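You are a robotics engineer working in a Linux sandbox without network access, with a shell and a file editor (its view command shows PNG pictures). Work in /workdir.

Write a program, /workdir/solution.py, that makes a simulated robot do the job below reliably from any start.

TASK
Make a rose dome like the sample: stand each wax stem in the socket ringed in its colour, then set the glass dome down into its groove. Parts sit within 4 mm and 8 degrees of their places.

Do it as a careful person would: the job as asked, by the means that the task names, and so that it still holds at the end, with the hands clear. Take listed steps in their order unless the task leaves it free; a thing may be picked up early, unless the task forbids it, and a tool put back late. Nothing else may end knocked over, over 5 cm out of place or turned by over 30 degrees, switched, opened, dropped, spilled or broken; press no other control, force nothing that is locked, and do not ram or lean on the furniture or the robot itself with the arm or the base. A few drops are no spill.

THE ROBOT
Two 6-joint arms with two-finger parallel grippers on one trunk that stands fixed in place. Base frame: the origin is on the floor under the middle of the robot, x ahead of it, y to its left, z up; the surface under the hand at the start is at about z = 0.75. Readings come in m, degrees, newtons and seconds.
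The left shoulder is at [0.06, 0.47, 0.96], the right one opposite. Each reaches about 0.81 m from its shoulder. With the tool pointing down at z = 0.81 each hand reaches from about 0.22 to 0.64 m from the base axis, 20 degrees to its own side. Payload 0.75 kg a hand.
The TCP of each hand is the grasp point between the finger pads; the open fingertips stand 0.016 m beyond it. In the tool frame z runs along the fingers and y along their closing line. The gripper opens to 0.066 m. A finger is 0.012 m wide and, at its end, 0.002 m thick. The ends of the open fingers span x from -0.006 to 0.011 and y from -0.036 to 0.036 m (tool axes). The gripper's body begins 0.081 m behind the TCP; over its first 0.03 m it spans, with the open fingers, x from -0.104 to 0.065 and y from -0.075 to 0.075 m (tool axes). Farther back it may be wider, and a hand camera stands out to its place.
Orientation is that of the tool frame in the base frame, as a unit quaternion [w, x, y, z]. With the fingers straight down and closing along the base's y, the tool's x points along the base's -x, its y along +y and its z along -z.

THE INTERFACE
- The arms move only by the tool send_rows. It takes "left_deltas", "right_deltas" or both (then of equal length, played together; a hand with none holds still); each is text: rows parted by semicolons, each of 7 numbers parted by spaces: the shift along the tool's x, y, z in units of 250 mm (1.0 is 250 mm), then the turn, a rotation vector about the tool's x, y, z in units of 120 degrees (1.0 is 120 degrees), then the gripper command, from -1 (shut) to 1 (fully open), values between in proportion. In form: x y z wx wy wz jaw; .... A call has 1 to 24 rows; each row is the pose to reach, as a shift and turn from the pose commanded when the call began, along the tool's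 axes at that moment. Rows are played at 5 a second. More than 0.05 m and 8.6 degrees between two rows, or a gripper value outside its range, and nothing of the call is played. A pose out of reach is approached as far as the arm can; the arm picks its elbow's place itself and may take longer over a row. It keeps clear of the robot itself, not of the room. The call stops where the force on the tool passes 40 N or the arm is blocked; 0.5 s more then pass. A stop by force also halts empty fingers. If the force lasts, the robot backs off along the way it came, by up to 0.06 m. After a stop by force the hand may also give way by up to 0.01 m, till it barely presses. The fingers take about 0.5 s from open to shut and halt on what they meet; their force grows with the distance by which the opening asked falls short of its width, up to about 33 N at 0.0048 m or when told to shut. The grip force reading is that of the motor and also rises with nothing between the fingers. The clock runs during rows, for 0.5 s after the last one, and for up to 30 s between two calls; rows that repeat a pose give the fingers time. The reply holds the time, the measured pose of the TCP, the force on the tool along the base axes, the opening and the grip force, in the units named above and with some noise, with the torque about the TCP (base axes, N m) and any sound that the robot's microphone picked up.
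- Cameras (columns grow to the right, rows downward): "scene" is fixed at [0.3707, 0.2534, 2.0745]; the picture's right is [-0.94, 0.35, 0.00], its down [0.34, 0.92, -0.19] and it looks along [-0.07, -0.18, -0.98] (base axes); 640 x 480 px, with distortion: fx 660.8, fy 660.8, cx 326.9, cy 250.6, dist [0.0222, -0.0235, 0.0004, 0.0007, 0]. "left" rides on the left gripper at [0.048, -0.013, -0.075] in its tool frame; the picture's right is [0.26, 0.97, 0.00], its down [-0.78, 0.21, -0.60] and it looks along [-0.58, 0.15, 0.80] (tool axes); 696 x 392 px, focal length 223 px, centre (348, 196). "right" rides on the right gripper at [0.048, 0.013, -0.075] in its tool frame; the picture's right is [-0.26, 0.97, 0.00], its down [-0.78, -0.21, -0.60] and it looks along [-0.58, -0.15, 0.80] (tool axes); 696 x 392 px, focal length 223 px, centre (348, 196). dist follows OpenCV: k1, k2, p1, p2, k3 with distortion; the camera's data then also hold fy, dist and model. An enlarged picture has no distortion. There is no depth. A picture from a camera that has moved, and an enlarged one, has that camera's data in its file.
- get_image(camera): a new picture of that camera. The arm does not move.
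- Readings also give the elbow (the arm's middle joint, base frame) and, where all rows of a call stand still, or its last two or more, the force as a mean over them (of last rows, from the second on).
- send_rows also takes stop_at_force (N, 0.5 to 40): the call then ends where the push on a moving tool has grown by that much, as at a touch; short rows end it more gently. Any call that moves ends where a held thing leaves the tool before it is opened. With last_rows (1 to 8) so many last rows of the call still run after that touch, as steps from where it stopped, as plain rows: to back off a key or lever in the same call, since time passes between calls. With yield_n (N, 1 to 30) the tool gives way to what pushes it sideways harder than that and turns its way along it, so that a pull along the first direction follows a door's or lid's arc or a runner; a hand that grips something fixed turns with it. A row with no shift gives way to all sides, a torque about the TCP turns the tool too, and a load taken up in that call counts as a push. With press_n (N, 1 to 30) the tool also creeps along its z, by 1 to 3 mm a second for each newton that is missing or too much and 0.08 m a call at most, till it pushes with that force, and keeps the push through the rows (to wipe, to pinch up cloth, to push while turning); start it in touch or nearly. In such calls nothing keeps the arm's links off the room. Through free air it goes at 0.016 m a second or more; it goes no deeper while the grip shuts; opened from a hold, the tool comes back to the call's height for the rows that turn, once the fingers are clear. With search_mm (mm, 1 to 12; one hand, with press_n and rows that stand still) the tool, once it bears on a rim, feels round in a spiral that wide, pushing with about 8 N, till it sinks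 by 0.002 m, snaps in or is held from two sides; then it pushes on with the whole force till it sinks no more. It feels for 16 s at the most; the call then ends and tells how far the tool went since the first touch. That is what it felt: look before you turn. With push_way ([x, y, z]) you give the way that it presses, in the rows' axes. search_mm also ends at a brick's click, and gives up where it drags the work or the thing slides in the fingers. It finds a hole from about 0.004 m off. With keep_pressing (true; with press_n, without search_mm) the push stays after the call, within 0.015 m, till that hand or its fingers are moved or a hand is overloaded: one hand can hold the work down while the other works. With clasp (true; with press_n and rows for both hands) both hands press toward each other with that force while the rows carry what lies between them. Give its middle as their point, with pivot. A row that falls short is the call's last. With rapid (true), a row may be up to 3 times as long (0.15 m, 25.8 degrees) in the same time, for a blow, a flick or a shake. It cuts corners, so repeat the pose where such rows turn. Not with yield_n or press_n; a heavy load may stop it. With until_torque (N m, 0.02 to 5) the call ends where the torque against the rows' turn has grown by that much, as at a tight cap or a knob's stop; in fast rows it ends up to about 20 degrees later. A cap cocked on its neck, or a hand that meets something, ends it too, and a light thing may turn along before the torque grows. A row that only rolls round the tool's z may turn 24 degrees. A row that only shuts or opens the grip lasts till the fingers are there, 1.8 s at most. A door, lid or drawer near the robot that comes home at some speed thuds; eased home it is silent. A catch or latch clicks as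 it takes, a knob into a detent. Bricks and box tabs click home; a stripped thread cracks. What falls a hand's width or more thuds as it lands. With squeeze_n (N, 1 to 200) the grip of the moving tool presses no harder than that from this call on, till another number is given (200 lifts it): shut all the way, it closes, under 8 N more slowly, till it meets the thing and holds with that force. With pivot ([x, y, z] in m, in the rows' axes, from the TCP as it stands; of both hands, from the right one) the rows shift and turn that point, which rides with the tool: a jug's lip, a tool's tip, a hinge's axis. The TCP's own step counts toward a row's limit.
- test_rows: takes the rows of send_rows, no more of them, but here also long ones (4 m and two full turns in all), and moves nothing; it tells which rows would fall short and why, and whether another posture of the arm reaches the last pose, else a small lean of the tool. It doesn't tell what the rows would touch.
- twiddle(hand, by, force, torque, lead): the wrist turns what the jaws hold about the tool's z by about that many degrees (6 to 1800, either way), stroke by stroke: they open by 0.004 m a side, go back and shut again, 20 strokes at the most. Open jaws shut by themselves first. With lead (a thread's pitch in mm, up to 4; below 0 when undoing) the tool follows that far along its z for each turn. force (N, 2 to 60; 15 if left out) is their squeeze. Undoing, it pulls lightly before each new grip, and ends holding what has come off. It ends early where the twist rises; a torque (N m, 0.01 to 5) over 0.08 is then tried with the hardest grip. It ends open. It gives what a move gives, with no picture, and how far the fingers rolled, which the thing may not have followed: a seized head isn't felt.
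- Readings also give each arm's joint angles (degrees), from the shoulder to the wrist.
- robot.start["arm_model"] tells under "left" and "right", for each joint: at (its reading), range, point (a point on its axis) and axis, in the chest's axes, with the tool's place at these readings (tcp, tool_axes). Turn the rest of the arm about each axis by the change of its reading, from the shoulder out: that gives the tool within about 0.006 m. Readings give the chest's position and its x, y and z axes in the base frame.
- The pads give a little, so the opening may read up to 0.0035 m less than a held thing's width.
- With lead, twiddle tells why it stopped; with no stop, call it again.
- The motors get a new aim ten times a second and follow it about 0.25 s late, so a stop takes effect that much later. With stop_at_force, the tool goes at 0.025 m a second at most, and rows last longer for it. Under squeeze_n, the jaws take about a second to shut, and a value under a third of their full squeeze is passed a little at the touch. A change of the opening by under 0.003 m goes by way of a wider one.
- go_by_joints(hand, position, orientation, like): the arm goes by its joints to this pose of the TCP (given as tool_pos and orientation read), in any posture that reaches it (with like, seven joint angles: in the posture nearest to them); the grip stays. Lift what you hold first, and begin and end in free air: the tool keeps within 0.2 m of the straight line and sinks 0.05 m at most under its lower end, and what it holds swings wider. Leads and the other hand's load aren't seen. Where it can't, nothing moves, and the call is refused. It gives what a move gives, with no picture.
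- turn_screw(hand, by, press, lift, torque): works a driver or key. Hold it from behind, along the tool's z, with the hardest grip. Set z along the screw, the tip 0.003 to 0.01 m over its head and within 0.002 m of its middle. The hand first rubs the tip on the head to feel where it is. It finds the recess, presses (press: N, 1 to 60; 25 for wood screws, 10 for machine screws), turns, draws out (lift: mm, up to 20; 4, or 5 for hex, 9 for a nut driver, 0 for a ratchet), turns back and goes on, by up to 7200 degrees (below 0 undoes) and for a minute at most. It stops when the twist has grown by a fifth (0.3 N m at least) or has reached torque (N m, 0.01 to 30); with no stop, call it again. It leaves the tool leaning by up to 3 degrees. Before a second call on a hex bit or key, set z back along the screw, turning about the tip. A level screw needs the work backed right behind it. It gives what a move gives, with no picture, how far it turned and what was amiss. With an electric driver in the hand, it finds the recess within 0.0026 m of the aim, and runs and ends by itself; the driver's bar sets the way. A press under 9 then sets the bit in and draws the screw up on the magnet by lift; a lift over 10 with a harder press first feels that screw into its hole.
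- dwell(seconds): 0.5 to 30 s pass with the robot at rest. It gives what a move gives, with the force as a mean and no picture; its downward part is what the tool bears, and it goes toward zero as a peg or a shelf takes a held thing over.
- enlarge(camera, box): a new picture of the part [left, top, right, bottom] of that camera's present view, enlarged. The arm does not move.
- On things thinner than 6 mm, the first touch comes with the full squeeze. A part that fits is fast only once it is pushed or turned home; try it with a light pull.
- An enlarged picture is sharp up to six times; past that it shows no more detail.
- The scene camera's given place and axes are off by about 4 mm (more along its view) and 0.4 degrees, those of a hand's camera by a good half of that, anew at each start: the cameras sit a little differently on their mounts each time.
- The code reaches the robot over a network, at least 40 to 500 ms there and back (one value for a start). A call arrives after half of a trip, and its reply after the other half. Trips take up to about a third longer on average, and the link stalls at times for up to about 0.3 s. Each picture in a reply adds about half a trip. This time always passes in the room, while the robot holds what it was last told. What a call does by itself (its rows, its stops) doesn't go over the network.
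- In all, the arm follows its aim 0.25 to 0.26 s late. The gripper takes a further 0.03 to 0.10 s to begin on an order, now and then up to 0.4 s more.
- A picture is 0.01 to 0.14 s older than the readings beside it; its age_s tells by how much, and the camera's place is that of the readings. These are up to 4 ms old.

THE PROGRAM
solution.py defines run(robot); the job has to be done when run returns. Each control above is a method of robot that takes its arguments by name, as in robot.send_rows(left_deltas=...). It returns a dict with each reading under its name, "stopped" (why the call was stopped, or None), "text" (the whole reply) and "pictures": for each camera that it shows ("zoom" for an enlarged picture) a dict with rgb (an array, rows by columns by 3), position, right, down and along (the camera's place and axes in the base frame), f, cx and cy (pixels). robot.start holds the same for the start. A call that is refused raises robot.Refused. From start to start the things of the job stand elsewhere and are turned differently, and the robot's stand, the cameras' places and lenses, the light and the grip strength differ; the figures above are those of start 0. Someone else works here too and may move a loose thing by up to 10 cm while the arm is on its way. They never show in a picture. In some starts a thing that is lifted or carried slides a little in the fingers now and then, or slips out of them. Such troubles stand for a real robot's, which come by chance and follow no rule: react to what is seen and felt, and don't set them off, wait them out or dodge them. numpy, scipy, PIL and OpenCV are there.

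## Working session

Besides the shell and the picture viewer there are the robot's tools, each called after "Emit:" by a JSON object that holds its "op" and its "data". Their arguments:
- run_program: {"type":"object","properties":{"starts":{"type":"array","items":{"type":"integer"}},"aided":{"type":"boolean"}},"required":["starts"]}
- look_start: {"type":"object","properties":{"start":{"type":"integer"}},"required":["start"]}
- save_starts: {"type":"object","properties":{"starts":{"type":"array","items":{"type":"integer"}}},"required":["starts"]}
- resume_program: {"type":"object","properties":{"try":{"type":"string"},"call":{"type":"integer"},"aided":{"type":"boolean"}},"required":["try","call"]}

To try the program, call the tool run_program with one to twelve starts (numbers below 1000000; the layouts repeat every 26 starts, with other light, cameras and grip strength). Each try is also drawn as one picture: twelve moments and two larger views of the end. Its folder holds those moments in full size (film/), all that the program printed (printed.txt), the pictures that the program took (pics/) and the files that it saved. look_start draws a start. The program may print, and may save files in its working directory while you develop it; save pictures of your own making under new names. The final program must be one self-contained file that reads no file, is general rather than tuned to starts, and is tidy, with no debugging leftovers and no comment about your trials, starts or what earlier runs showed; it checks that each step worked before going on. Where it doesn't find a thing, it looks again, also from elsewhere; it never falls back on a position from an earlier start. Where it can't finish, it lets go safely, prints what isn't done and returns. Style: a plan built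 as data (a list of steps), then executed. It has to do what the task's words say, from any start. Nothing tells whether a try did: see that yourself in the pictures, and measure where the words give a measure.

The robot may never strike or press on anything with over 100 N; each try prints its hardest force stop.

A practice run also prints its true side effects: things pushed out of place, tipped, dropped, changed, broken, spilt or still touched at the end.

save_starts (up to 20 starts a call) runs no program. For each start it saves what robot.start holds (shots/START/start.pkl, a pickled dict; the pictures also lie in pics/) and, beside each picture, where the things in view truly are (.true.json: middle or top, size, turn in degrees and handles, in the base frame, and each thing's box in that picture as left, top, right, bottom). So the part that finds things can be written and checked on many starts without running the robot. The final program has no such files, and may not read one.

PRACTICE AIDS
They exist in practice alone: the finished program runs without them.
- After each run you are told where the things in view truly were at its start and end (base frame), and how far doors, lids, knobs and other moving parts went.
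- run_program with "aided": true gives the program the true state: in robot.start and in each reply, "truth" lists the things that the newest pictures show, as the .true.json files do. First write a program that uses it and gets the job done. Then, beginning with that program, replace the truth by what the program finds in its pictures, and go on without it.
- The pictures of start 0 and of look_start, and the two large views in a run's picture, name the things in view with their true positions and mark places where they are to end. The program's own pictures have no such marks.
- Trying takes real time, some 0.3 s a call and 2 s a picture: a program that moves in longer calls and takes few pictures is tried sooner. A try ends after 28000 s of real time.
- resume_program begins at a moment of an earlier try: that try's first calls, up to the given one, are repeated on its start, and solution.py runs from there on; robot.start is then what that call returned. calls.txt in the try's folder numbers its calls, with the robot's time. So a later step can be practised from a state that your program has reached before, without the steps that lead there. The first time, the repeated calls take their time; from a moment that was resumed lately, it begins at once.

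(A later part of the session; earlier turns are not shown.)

View /workdir/dev/m.png

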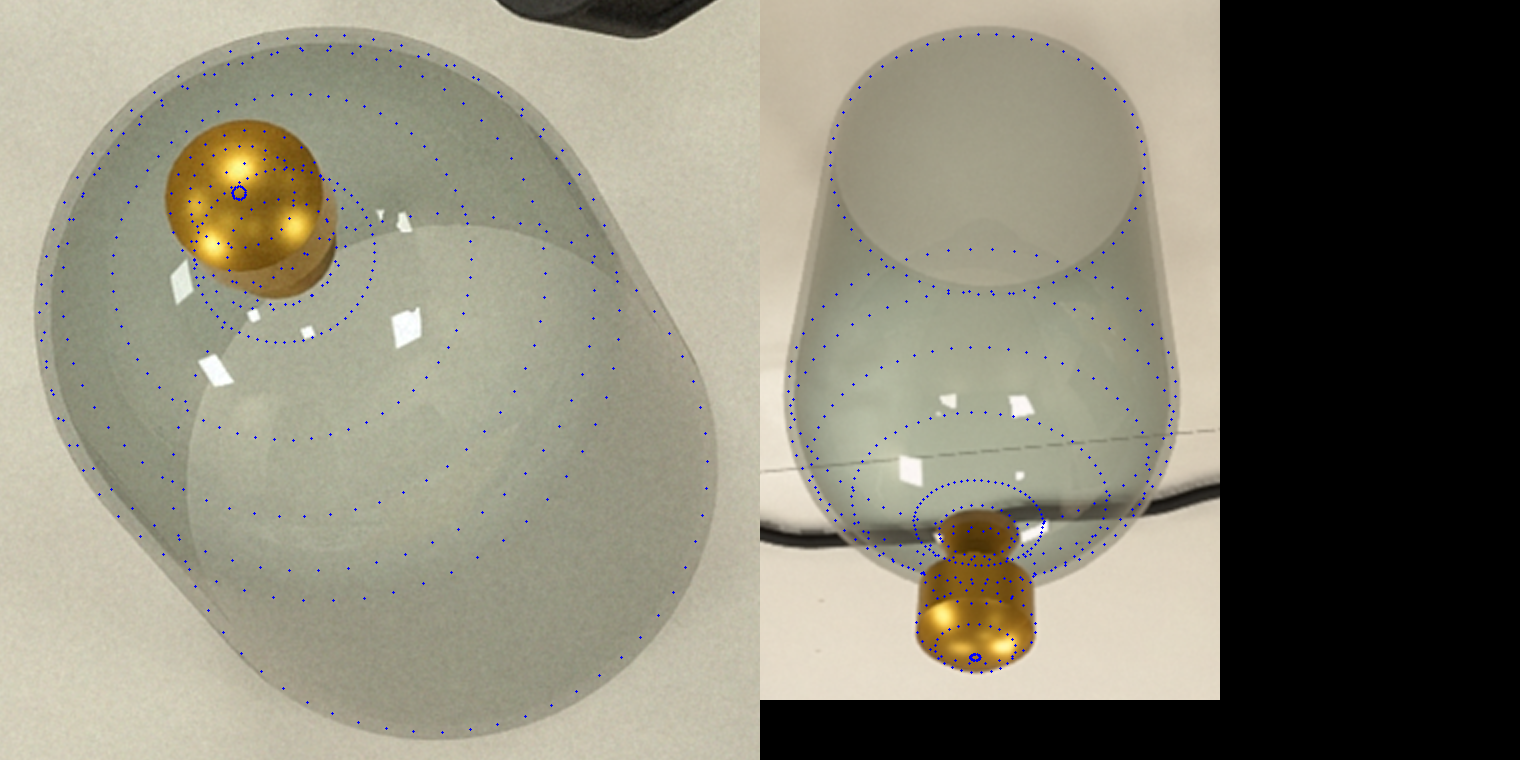

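```bash
cd /workdir && ls -la . src dev && cat src/*.py
```

```text
.:
total 52
drwxr-xr-x  8 agent agent  4096 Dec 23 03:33 .
drwxr-xr-x 22 root  root   4096 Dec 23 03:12 ..
drwxr-xr-x  2 agent agent  4096 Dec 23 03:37 dev
drwxr-xr-x  2 agent agent  4096 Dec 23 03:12 pics
drwxr-xr-x 19 agent agent  4096 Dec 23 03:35 runs
drwxr-xr-x 28 agent agent  4096 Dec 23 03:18 shots
-rw-r--r--  1 agent agent 15150 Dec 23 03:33 solution.py
drwxr-xr-x  2 agent agent  4096 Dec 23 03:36 src
drwxr-xr-x  3 agent agent  4096 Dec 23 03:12 start0

dev:
total 18696
drwxr-xr-x 2 agent agent    4096 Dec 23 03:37 .
drwxr-xr-x 8 agent agent    4096 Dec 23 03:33 ..
-rw-r--r-- 1 agent agent     709 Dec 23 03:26 a1.py
-rw-r--r-- 1 agent agent     918 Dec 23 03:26 a2.py
-rw-r--r-- 1 agent agent    4933 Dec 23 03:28 a3.py
-rw-r--r-- 1 agent agent     810 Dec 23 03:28 a4.py
-rw-r--r-- 1 agent agent    1098 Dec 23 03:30 a5.py
-rw-r--r-- 1 agent agent    3030 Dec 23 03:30 a6.py
-rw-r--r-- 1 agent agent    1417 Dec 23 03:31 a7.py
-rw-r--r-- 1 agent agent    2348 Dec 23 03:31 a8.py
-rw-r--r-- 1 agent agent    1154 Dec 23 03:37 a9.py
-rw-r--r-- 1 agent agent     475 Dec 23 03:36 b1.py
-rw-r--r-- 1 agent agent    3136 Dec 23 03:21 base0.py
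-rw-r--r-- 1 agent agent     333 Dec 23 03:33 build.py
-rw-r--r-- 1 agent agent 2745284 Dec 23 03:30 cal.pkl
-rw-r--r-- 1 agent agent 2774332 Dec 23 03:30 cal2.pkl
-rw-r--r-- 1 agent agent    1416 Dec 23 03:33 hook.py
-rw-r--r-- 1 agent agent  984924 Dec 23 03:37 m.png
-rw-r--r-- 1 agent agent 1109431 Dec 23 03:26 m1.png
-rw-r--r-- 1 agent agent     722 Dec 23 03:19 mont.py
-rw-r--r-- 1 agent agent 3911249 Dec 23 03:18 ov0.png
-rw-r--r-- 1 agent agent 3893748 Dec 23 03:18 ov1.png
-rw-r--r-- 1 agent agent 3613661 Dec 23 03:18 ov2.png
-rw-r--r-- 1 agent agent    1043 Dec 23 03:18 overview.py
-rw-r--r-- 1 agent agent   13378 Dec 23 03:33 sol.py
-rw-r--r-- 1 agent agent    1302 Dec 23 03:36 t.py
-rw-r--r-- 1 agent agent     354 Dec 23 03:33 x_survey.py

src:
total 36
drwxr-xr-x 2 agent agent  4096 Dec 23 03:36 .
drwxr-xr-x 8 agent agent  4096 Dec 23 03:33 ..
-rw-r--r-- 1 agent agent  2787 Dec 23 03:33 10_geometry.py
-rw-r--r-- 1 agent agent 10591 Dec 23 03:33 20_arm.py
-rw-r--r-- 1 agent agent 10165 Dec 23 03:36 30_view.py
"""Builds a rose dome: stands six wax stems in their sockets and sets the glass dome over them.

The arms are first calibrated on the plinth's coloured rings. Every part is then located
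in several pictures before it is gripped, located again in the fingers, steered into
its place by sight and checked there. Units are metres and radians.
"""
import itertools
from dataclasses import dataclass, replace

import cv2
import numpy as np
from scipy.optimize import least_squares
from scipy.spatial.transform import Rotation

rad, deg, norm = np.radians, np.degrees, np.linalg.norm

TABLE = 0.75
UP = np.array([0.0, 0.0, 1.0])


class Setback(Exception):
    """An action did not have the effect it should have had."""


# ---------------------------------------------------------------- geometry

def unit(v):
    return v / np.maximum(norm(v, axis=-1, keepdims=True), 1e-12)


def angle_between(a, b):
    return np.arccos(np.clip(np.sum(unit(a) * unit(b), axis=-1), -1, 1))


def heading(angle):
    return np.stack([np.cos(angle), np.sin(angle), np.zeros_like(angle)], axis=-1)


def rot_y(angle):
    c, s = np.cos(angle), np.sin(angle)
    return np.array([[c, 0, s], [0, 1.0, 0], [-s, 0, c]])


def rot_z(angle):
    c, s = np.cos(angle), np.sin(angle)
    return np.array([[c, -s, 0], [s, c, 0], [0, 0, 1.0]])


def rot(vector):
    return cv2.Rodrigues(np.array(vector, float))[0]


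def rotvec(matrix):
    return Rotation.from_matrix(matrix).as_rotvec()


def swing(a, b):
    """The smallest rotation that takes direction a to direction b."""
    return rot(unit(np.cross(a, b)) * angle_between(a, b))


def pose(rotation=np.eye(3), position=(0, 0, 0)):
    """A 4 x 4 transform, or a stack of them."""
    rotation, position = np.asarray(rotation), np.asarray(position)
    out = np.zeros(np.broadcast_shapes(rotation.shape[:-2], position.shape[:-1]) + (4, 4))
    out[..., :3, :3], out[..., :3, 3], out[..., 3, 3] = rotation, position, 1
    return out


def inverse(frame):
    return np.linalg.inv(frame)


def apply(frame, points):
    """Points (n x 3) carried by a transform, or by each of a stack."""
    return points @ np.swapaxes(frame[..., :3, :3], -1, -2) + frame[..., None, :3, 3]


def shifted(frame, shift):
    return pose(frame[..., :3, :3], frame[..., :3, 3] + shift)


def turned_about(point, rotation):
    return pose(rotation, point - rotation @ point)


def blend(a, b, share):
    """The pose a share of the way from a to b."""
    turn = rot(rotvec(a[:3, :3].T @ b[:3, :3]) * share)
    return pose(a[:3, :3] @ turn, a[:3, 3] + (b[:3, 3] - a[:3, 3]) * share)


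def circle(radius, height, count):
    return radius * heading(np.arange(count) * 2 * np.pi / count) + height * UP


def ramp(x, zero, one):
    return np.clip((x - zero) / (one - zero), 0, 1)


# ---------------------------------------------------------------- arms

UPPER_ARM = np.array([0.05955, 0.0, 0.3])
FOREARM = 0.3
WRIST_TO_TCP = 0.1998
JOINT_LOW = rad([-175, -104, 2, -175, -105, -175])
JOINT_HIGH = rad([175, 70, 178, 175, 126, 175])
FULL_OPENING = 0.066
HAND_LENS = (222.8, 348.0, 196.0, (696, 392))

# Expected size of each error that calibration finds: joint zeros, camera shift and
# turn, base shift and turn, joint flex per N m.
ERROR_SIZE = np.array([rad(2.5)] * 6 + [0.003] * 3 + [rad(0.3)] * 3
                      + [0.012, 0.012, 0.003] + [rad(0.3), rad(0.3), rad(0.6)] + [0.002] * 6)


class Arm:
    """One arm. Its `tip` frame has the tool's axes and lies midway between the fingers' ends."""

    def __init__(self, robot, name):
        self.robot, self.name = robot, name
        self.side = side = 1 if name == "right" else -1
        start = robot.start
        self.shoulder = np.round(np.add(start["chest position"],
                                        start["arm_model"][name]["point"][1]), 3)
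        axes = [[-0.2566 * side, 0.9665, 0], [-0.7752, -0.2058 * side, -0.5973],
                [-0.5773, -0.1532 * side, 0.802]]
        self.mount = pose(rot(rotvec(np.transpose(axes))), [0.0477, 0.0127 * side, -0.0747])
        self.tip_mount = pose(position=[0.0039, 0, 0.015])
        self.errors = np.zeros(len(ERROR_SIZE))
        self.jaw = start[name + "_opening"]
        self.read(start)
        self.command = self.links(self.q)[0]

    # Kinematics

    def links(self, q):
        """The nominal tool pose, and a point on and the direction of each joint's axis."""
        turret = rot_z(self.side * q[0])
        elbow = self.shoulder + turret @ rot_y(q[1]) @ UPPER_ARM
        forearm = turret @ rot_y(q[1] + q[2])
        wrist = elbow + FOREARM * forearm[:, 2]
        rolled = forearm @ rot_z(self.side * q[3])
        tool = rolled @ rot_y(q[4]) @ rot_z(self.side * q[5])
        points = np.array([self.shoulder, self.shoulder, elbow, wrist, wrist, wrist])
        axes = np.array([self.side * UP, turret[:, 1], turret[:, 1], self.side * forearm[:, 2],
                         rolled[:, 1], self.side * tool[:, 2]])
        return pose(tool, wrist + WRIST_TO_TCP * tool[:, 2]), points, axes

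    def gravity(self, q):
        """The torque that the arm's own weight puts on each joint."""
        tool, points, axes = self.links(q)
        shoulder, elbow, wrist = points[1:4]
        mass = np.array([0, 0.8, 0.32, 0.41, 0.12, 0.6])
        centre = np.array([shoulder, 0.3 * shoulder + 0.7 * elbow, 0.65 * elbow + 0.35 * wrist,
                           0.16 * elbow + 0.84 * wrist, wrist + 0.045 * tool[:3, 2],
                           tool[:3] @ [-0.012, 0, -0.095, 1]])
        carried = np.triu(np.ones((6, 6))) * mass
        lever = carried @ centre - carried.sum(1)[:, None] * points
        return 9.81 * (lever[:, 0] * axes[:, 1] - lever[:, 1] * axes[:, 0])

    def friction(self, q):
        """Middle and half width of the band, about its command, in which each joint can rest."""
        torque = self.gravity(q)
        sag = np.array([0, 0.1, 0, 0.05, 0, 0]) + torque * [0, 0.162, 0.115, 0.95, 0.3, 0]
        band = np.array([0.19, 0.5, 0.62, 0.25, 0.23, 0.3]) + abs(torque) * [0, 0.055, 0, 0, 0, 0]
        return rad(sag), rad(band)

    def base(self, errors):
        return shifted(turned_about(self.shoulder, rot(errors[15:18])), errors[12:15])

    def tool_at(self, q, errors):
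        return self.base(errors) @ self.links(q + errors[:6] + errors[18:] * self.gravity(q))[0]

    def camera_mount(self, errors):
        return pose(rot(errors[9:12]) @ self.mount[:3, :3], self.mount[:3, 3] + errors[6:9])

    def tip_at(self, q):
        return self.tool_at(q, self.errors) @ self.tip_mount

    @property
    def tip(self):
        return self.tip_at(self.q)

    @property
    def eye(self):
        """The camera's pose in the tip frame."""
        return inverse(self.tip_mount) @ self.camera_mount(self.errors)

    def postures(self, tips):
        """For a stack of tip poses, the joint angles with the wrist bent either way
        (n x 2 x 6); NaN where out of reach. Flex is left out."""
        tools = inverse(self.base(self.errors)) @ tips @ inverse(self.tip_mount)
        wrist = tools[:, :3, 3] - WRIST_TO_TCP * tools[:, :3, 2] - self.shoulder
        upper, crank = norm(UPPER_ARM), np.arctan2(UPPER_ARM[0], UPPER_ARM[2])
        span = norm(wrist, axis=1)
        span = np.where((span < upper + FOREARM - 1e-4) & (span > 0.15), span, np.nan)
        bearing = np.arctan2(wrist[:, 1], wrist[:, 0])
        dip = np.arctan2(norm(wrist[:, :2], axis=1), wrist[:, 2])
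        lift = dip - np.arccos((upper**2 + span**2 - FOREARM**2) / (2 * upper * span)) - crank
        pitch = dip + np.arccos((FOREARM**2 + span**2 - upper**2) / (2 * FOREARM * span))
        along = heading(bearing) * np.sin(pitch)[:, None] + UP * np.cos(pitch)[:, None]
        across = heading(bearing + np.pi / 2)
        m = np.stack([np.cross(across, along), across, along], axis=1) @ tools[:, :3, :3]
        q = np.stack([np.stack([self.side * bearing, lift, pitch - lift,
                                self.side * np.arctan2(way * m[:, 1, 2], way * m[:, 0, 2]),
                                way * np.arccos(np.clip(m[:, 2, 2], -1, 1)),
                                self.side * np.arctan2(way * m[:, 2, 1], -way * m[:, 2, 0])], axis=1)
                      for way in (1, -1)], axis=1) - self.errors[:6]
        inside = np.all((q > JOINT_LOW + rad(3)) & (q < JOINT_HIGH - rad(3)), axis=2)
        return np.where(inside[..., None], q, np.nan)

    def joints_for(self, tip, near):
        """The joint readings nearest to `near` that give this tip pose."""
        options = [q for q in self.postures(tip[None])[0] if np.isfinite(q[0])]
        if not options:
            raise Setback(f"the {self.name} arm cannot reach a pose")
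        q = min(options, key=lambda q: norm(q - near))
        return q - self.errors[18:] * self.gravity(q)

    # Motion

    def read(self, reply):
        """Takes over the readings, sharpening the joint angles with the finer positions."""
        q = rad(np.delete(reply[self.name + "_joint angles"], 2))
        tool, points, axes = self.links(q)
        at_tool = np.cross(axes, tool[:3, 3] - points).T
        at_elbow = np.cross(axes, points[2] - points).T * [1, 1, 0, 0, 0, 0]
        slopes = np.vstack([at_tool / 1e-4, at_elbow / 2.5e-4, np.eye(6) / rad(0.04)])
        gaps = np.concatenate([(reply[self.name + "_tool_pos"] - tool[:3, 3]) / 1e-4,
                               (reply[self.name + "_elbow"] - points[2]) / 2.5e-4, np.zeros(6)])
        self.q = q + np.linalg.lstsq(slopes, gaps, rcond=None)[0]
        self.opening = reply[self.name + "_opening"]

    def play(self, commands, jaws=None, **options):
        """Sends commanded tool poses as rows."""
        jaws = [self.jaw] * len(commands) if jaws is None else jaws
        for first in range(0, len(commands), 24):
            origin, rows = inverse(self.command), []
            for self.command, self.jaw in zip(commands[first:first + 24], jaws[first:]):
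                step = origin @ self.command
                row = [*step[:3, 3] / 0.25, *rotvec(step[:3, :3]) / rad(120),
                       np.clip(2 * self.jaw / FULL_OPENING - 1, -1, 1)]
                rows.append(" ".join(f"{x:.6f}" for x in row))
            reply = self.robot.send_rows(**{self.name + "_deltas": "; ".join(rows)}, **options)
            self.take_reply(reply)

    def take_reply(self, reply):
        self.read(reply)
        if reply["stopped"]:
            self.command = self.links(self.q - self.friction(self.q)[0])[0]
            raise Setback(f"the {self.name} arm was stopped: {reply['stopped']}")

    def swing_to(self, q):
        """A long move through free air, by the joints."""
        sag, band = self.friction(q)
        aim = q - sag + 0.7 * band * np.sign(q - self.q)
        command = self.links(aim)[0]
        x, y, z, w = Rotation.from_matrix(command[:3, :3]).as_quat().tolist()
        reply = self.robot.go_by_joints(hand=self.name, position=command[:3, 3].tolist(),
                                        orientation=[w, x, y, z],
                                        like=np.insert(deg(aim), 2, 0).tolist())
        self.command = command
        self.take_reply(reply)

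    def follow(self, path, trim=0.0):
        """Runs through joint angles, leading each moving joint by its friction."""
        commands, last, before = [], self.command, self.q
        travel = np.sum(np.abs(np.diff([self.q, *path], axis=0)), axis=0)
        for q in path:
            sag, band = self.friction(q)
            lead = np.sign(q - before) * ramp(travel, rad(0.01), rad(0.03))
            command = self.links(q - sag + lead * (band + trim))[0]
            step = inverse(last) @ command
            parts = int(max(norm(step[:3, 3]) / 0.045, norm(rotvec(step[:3, :3])) / rad(8))) + 1
            commands += [blend(last, command, (k + 1) / parts) for k in range(parts)]
            last, before = command, q
        self.play(commands)

    def glide(self, target, speed=0.06):
        """Moves the tip along a straight line, easing in and out."""
        origin = self.tip
        way = max(norm(target[:3, 3] - origin[:3, 3]),
                  0.1 * norm(rotvec(origin[:3, :3].T @ target[:3, :3])))
        count = int(np.ceil(5 * way / speed)) + 2
        path = [self.q]
        for share in np.sin(np.linspace(0, np.pi / 2, count + 1)[1:]) ** 1.5:
            path.append(self.joints_for(blend(origin, target, share), path[-1]))
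            if np.max(abs(path[-1] - path[-2])) > rad(40):
                raise Setback(f"the {self.name} wrist would have to flip")
        self.follow(path[1:])

    def settle(self, target, tolerance=0.0006, point=np.zeros(3), rounds=4):
        """Corrects what friction has left, until a point of the tip frame is in its place."""
        trim, last = np.zeros(6), np.zeros(6)
        for _ in range(rounds):
            if norm(((self.tip - target) @ [*point, 1])[:3]) < tolerance:
                return
            gap = self.joints_for(target, self.q) - self.q
            trim = np.where(gap * last > 0, trim + 0.7 * np.minimum(abs(gap), rad(0.2)), 0)
            self.follow([self.q + share * gap for share in (0.3, 0.75, 1)], trim)
            last = gap

    def set_jaw(self, width, rows=1, **options):
        widths = np.linspace(self.jaw, width, rows + 1)[1:]
        self.play([self.command] * rows, list(widths), **options)


# ---------------------------------------------------------------- pictures

class View:
    """A picture with its camera's pose. `field(name)` tells, from 0 to 1, how much each
    pixel looks like that material."""

    def __init__(self, rgb, camera, f, cx, cy):
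        self.rgb, self.camera, self.f, self.centre = rgb, camera, f, np.array([cx, cy]) - 0.5
        self.seen = np.ones(rgb.shape[:2], np.float32)
        self.fields = {}

    @property
    def origin(self):
        return self.camera[:3, 3]

    def project(self, points, camera=None):
        camera = self.camera if camera is None else camera
        local = (points - camera[:3, 3]) @ camera[:3, :3]
        return self.centre + self.f * local[..., :2] / np.maximum(local[..., 2:], 1e-3)

    def rays(self, pixels):
        flat = (np.asarray(pixels, float) - self.centre) / self.f
        return unit(flat @ self.camera[:3, :2].T + self.camera[:3, 2])

    def on_level(self, pixels, height):
        rays = self.rays(pixels)
        return self.origin + rays * ((height - self.origin[2]) / rays[..., 2])[..., None]

    def scale(self, point):
        """Pixels per metre at a point."""
        return self.f / max((point - self.origin) @ self.camera[:3, 2], 0.02)

    def field(self, name, blur=0.0):
        key = name, round(blur, 1)
        if key not in self.fields:
            self.fields[key] = (cv2.GaussianBlur(self.field(name), (0, 0), key[1]) if key[1]
                                else self.material(name).astype(np.float32))
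        return self.fields[key]

    def material(self, name):
        image = cv2.GaussianBlur(self.rgb, (0, 0), 0.7)
        light = image.max(axis=2)
        red, green, blue = np.moveaxis(np.log(image + 8), 2, 0)
        rg, gb = red - green, green - blue
        return {
            "green": lambda: ramp(rg, -0.02, -0.24) * ramp(gb, 0.08, 0.3),
            "red": lambda: ramp(rg, 0.55, 0.85) * ramp(gb, 0.9, 0.6),
            "yellow": lambda: (ramp(gb, 0.55, 0.8) * ramp(rg, 0.6, 0.45) * ramp(rg, -0.05, 0.05)
                               * ramp(light, 50, 90)),
            "pink": lambda: (ramp(rg, 0.15, 0.3) * ramp(gb, 0.1, 0.0) * ramp(rg, 1.0, 0.8)
                             * ramp(light, 70, 120)),
            "gold": lambda: ramp(gb, 0.5, 0.9) * ramp(rg, 0.0, 0.1),
            "wood": lambda: ramp(gb, 0.15, 0.3) * ramp(rg, 0.05, 0.12) * ramp(light, 90, 120),
            "brown": lambda: ramp(rg + gb, 0.05, 0.22) * ramp(rg, 0, 0.07) * ramp(light, 160, 120),
            "dark": lambda: ramp(light, 130, 30),
            "light": lambda: green,
            "tint": lambda: -rg,
        }[name]()

    def hide(self, pieces, margin=2):
        """Marks what lies behind these convex solids as not seen."""
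        for corners in pieces:
            outline = cv2.convexHull(np.round(self.project(corners)).astype(np.int32))
            cv2.fillConvexPoly(self.seen, outline, 0)
            cv2.polylines(self.seen, [outline], True, 0, 2 * margin + 1)

    def find_edges(self, name, pixels, outward, reach):
        """Along each outward normal, where the material ends, and how clearly."""
        steps = np.arange(-reach - 3, reach + 3.01, 0.5)
        track = pixels[:, None] + outward[:, None] * steps[:, None]
        kernel = -np.arange(-6, 7) * np.exp(-np.arange(-6, 7) ** 2 / 18)
        kernel = (kernel / kernel[:6].sum()).astype(np.float32)
        drop = cv2.filter2D(sample(self.field(name), track), -1, kernel[None])
        drop *= cv2.erode(sample(self.seen, track), np.ones((1, 11), np.uint8))
        drop, steps = drop[:, 5:-5], steps[5:-5]
        best = np.argmax((drop * (1 - 0.3 * (steps / reach) ** 2))[:, 1:-1], axis=1) + 1
        before, peak, after = (drop[np.arange(len(best)), best + k] for k in (-1, 0, 1))
        fine = np.clip(0.5 * (before - after) / np.minimum(before - 2 * peak + after, -1e-6), -1, 1)
        return pixels + outward * (steps[best] + 0.5 * fine)[:, None], peak


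def sample(image, pixels):
    """Bilinear values of an image; zero outside it."""
    flat = pixels.reshape(-1, 2).astype(np.float32)
    grid = np.resize(flat, (len(flat) // 1024 + 1, 1024, 2))
    return cv2.remap(image, grid, None, cv2.INTER_LINEAR).ravel()[:len(flat)].reshape(pixels.shape[:-1])


def outline(view, corners, spacing):
    """Points along the outline of a convex solid in a view, and their outward normals there."""
    pixels = view.project(corners)
    order = cv2.convexHull(pixels.astype(np.float32), returnPoints=False).ravel()
    ends = np.roll(order, -1)
    sides = pixels[ends] - pixels[order]
    run = np.concatenate([[0], np.cumsum(norm(sides, axis=1))])
    at = np.linspace(0, run[-1], int(np.clip(run[-1] / spacing, 16, 400)), endpoint=False)
    side = np.searchsorted(run, at, side="right") - 1
    share = ((at - run[side]) / (run[side + 1] - run[side]))[:, None]
    points = corners[order[side]] * (1 - share) + corners[ends[side]] * share
    normals = unit(sides[side][:, ::-1] * [1, -1])
    return points, normals * np.sign(np.sum((view.project(points) - pixels.mean(0)) * normals))


def best_shift(view, marks, reach):
    """The shift in the picture, within `reach` pixels, that best lays weighted marks on their
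    materials; marks are (material, pixels, weight)."""
    reach = int(reach)
    total = np.zeros((2 * reach + 1, 2 * reach + 1), np.float32)
    for name, pixels, weight in marks:
        padded = np.pad(view.field(name, 1.5), 2 * reach + 1)
        for u, v in np.round(pixels).astype(int) + reach + 1:
            window = padded[max(v, 0):max(v + 2 * reach + 1, 0), max(u, 0):max(u + 2 * reach + 1, 0)]
            if window.shape == total.shape:
                total += weight / len(pixels) * window
    row, column = np.unravel_index(np.argmax(total), total.shape)
    return np.array([column, row]) - reach, total[row, column]


def solve(residuals, count, rounds=6):
    """Robust least squares over unknowns that each have a unit Gaussian prior. Gives the
    unknowns, their covariance and the residuals."""
    x = np.zeros(count)
    for index in range(rounds):
        gap = residuals(x)
        if index % 2 == 0:
            slopes = np.stack([(residuals(x + 1e-4 * e) - gap) / 1e-4 for e in np.eye(count)], axis=1)
        width = max(1.5, 2 * np.median(abs(gap))) if len(gap) else 1
        weighted = slopes.T / (1 + (gap / width) ** 2)
        stiffness = weighted @ slopes + np.eye(count)
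        x = x - np.linalg.solve(stiffness, weighted @ gap + x)
    return x, np.linalg.inv(stiffness), residuals(x)


class Eyes:
    """Takes pictures, balances their colours and gives them their calibrated poses."""

    def __init__(self, robot, arms):
        self.robot, self.arms = robot, arms
        picture = robot.start["pictures"]["scene"]
        axes = np.stack([picture["right"], picture["down"], picture["along"]], axis=1)
        self.scene_pose = pose(rot(rotvec(axes)), picture["position"])
        self.scene_lens = picture["f"], picture["cx"], picture["cy"], picture["rgb"].shape[1::-1]
        self.whites = {name: [] for name in ("scene", *arms)}

    def pose_and_lens(self, name):
        if name == "scene":
            return self.scene_pose, self.scene_lens
        return self.arms[name].tip @ self.arms[name].eye, HAND_LENS

    def balanced(self, name, rgb):
        pixels = rgb[::4, ::4].reshape(-1, 3).astype(np.float32)
        light = pixels.max(axis=1)
        pale = pixels[(pixels.min(axis=1) > 0.76 * light) & (light > 110) & (light < 250)]
        if len(pale) > 500:
            self.whites[name].append(np.median(pale / pale.mean(axis=1, keepdims=True), axis=0))
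        return (rgb / np.median(self.whites[name] or [np.ones(3)], axis=0)).astype(np.float32)

    def crop(self, name, box):
        """An enlarged view of a box in a camera's picture."""
        picture = self.robot.enlarge(camera=name, box=[int(round(x)) for x in box])["pictures"]["zoom"]
        view = View(self.balanced(name, picture["rgb"]), self.scene_pose,
                    picture["f"], picture["cx"], picture["cy"])
        if name in self.arms:
            arm = self.arms[name]
            view.camera = arm.tip @ arm.eye
            view.hide([apply(arm.tip, piece) for piece in finger_solids(arm.opening)])
        return view

    def look(self, name, points, margin):
        """The closest view that holds these points with a margin around them."""
        camera, (f, cx, cy, size) = self.pose_and_lens(name)
        local = apply(inverse(camera), np.atleast_2d(points))
        depth = np.maximum(local[:, 2:], 0.02)
        pixels, pad = [cx, cy] + f * local[:, :2] / depth, f * margin / depth
        low, high = np.clip([(pixels - pad).min(0), (pixels + pad).max(0)], 0, size)
        half = np.clip(np.max((high - low) / size), 1 / 6, 1) * np.array(size) / 2
        middle = np.clip((low + high) / 2, half, size - half)
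        return self.crop(name, [*(middle - half), *(middle + half)])

    def tiles(self, name):
        """The whole picture of a camera as four enlarged views."""
        size = np.array(self.pose_and_lens(name)[1][3])
        return [self.crop(name, [*(size * corner), *(size * np.add(corner, 0.525))])
                for corner in itertools.product((0, 0.475), repeat=2)]


MAP_CORNER, MAP_SIZE, MAP_LEVEL = np.array([0.85, 0.65]), (1200, 720), TABLE + 0.008


def top_view(tiles):
    """Views taken from one place, joined into a view straight down with a millimetre to the pixel."""
    origin = tiles[0].origin
    camera = pose([[0, -1, 0], [-1, 0, 0], [0, 0, -1]], origin)
    centre = 1000 * (MAP_CORNER - origin[:2])[::-1]
    view = View(np.zeros(MAP_SIZE[::-1] + (3,), np.float32), camera,
                1000 * (origin[2] - MAP_LEVEL), *centre)
    view.seen[:] = 0
    ground = view.on_level(np.stack(np.meshgrid(*map(np.arange, MAP_SIZE)), axis=-1), MAP_LEVEL)
    for tile in tiles:
        source = tile.project(ground).astype(np.float32)
        covered = cv2.remap(tile.seen, source, None, cv2.INTER_LINEAR) > 0.999
        view.rgb[covered] = cv2.remap(tile.rgb, source, None, cv2.INTER_LINEAR)[covered]
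        view.seen[covered] = 1
    return view
```

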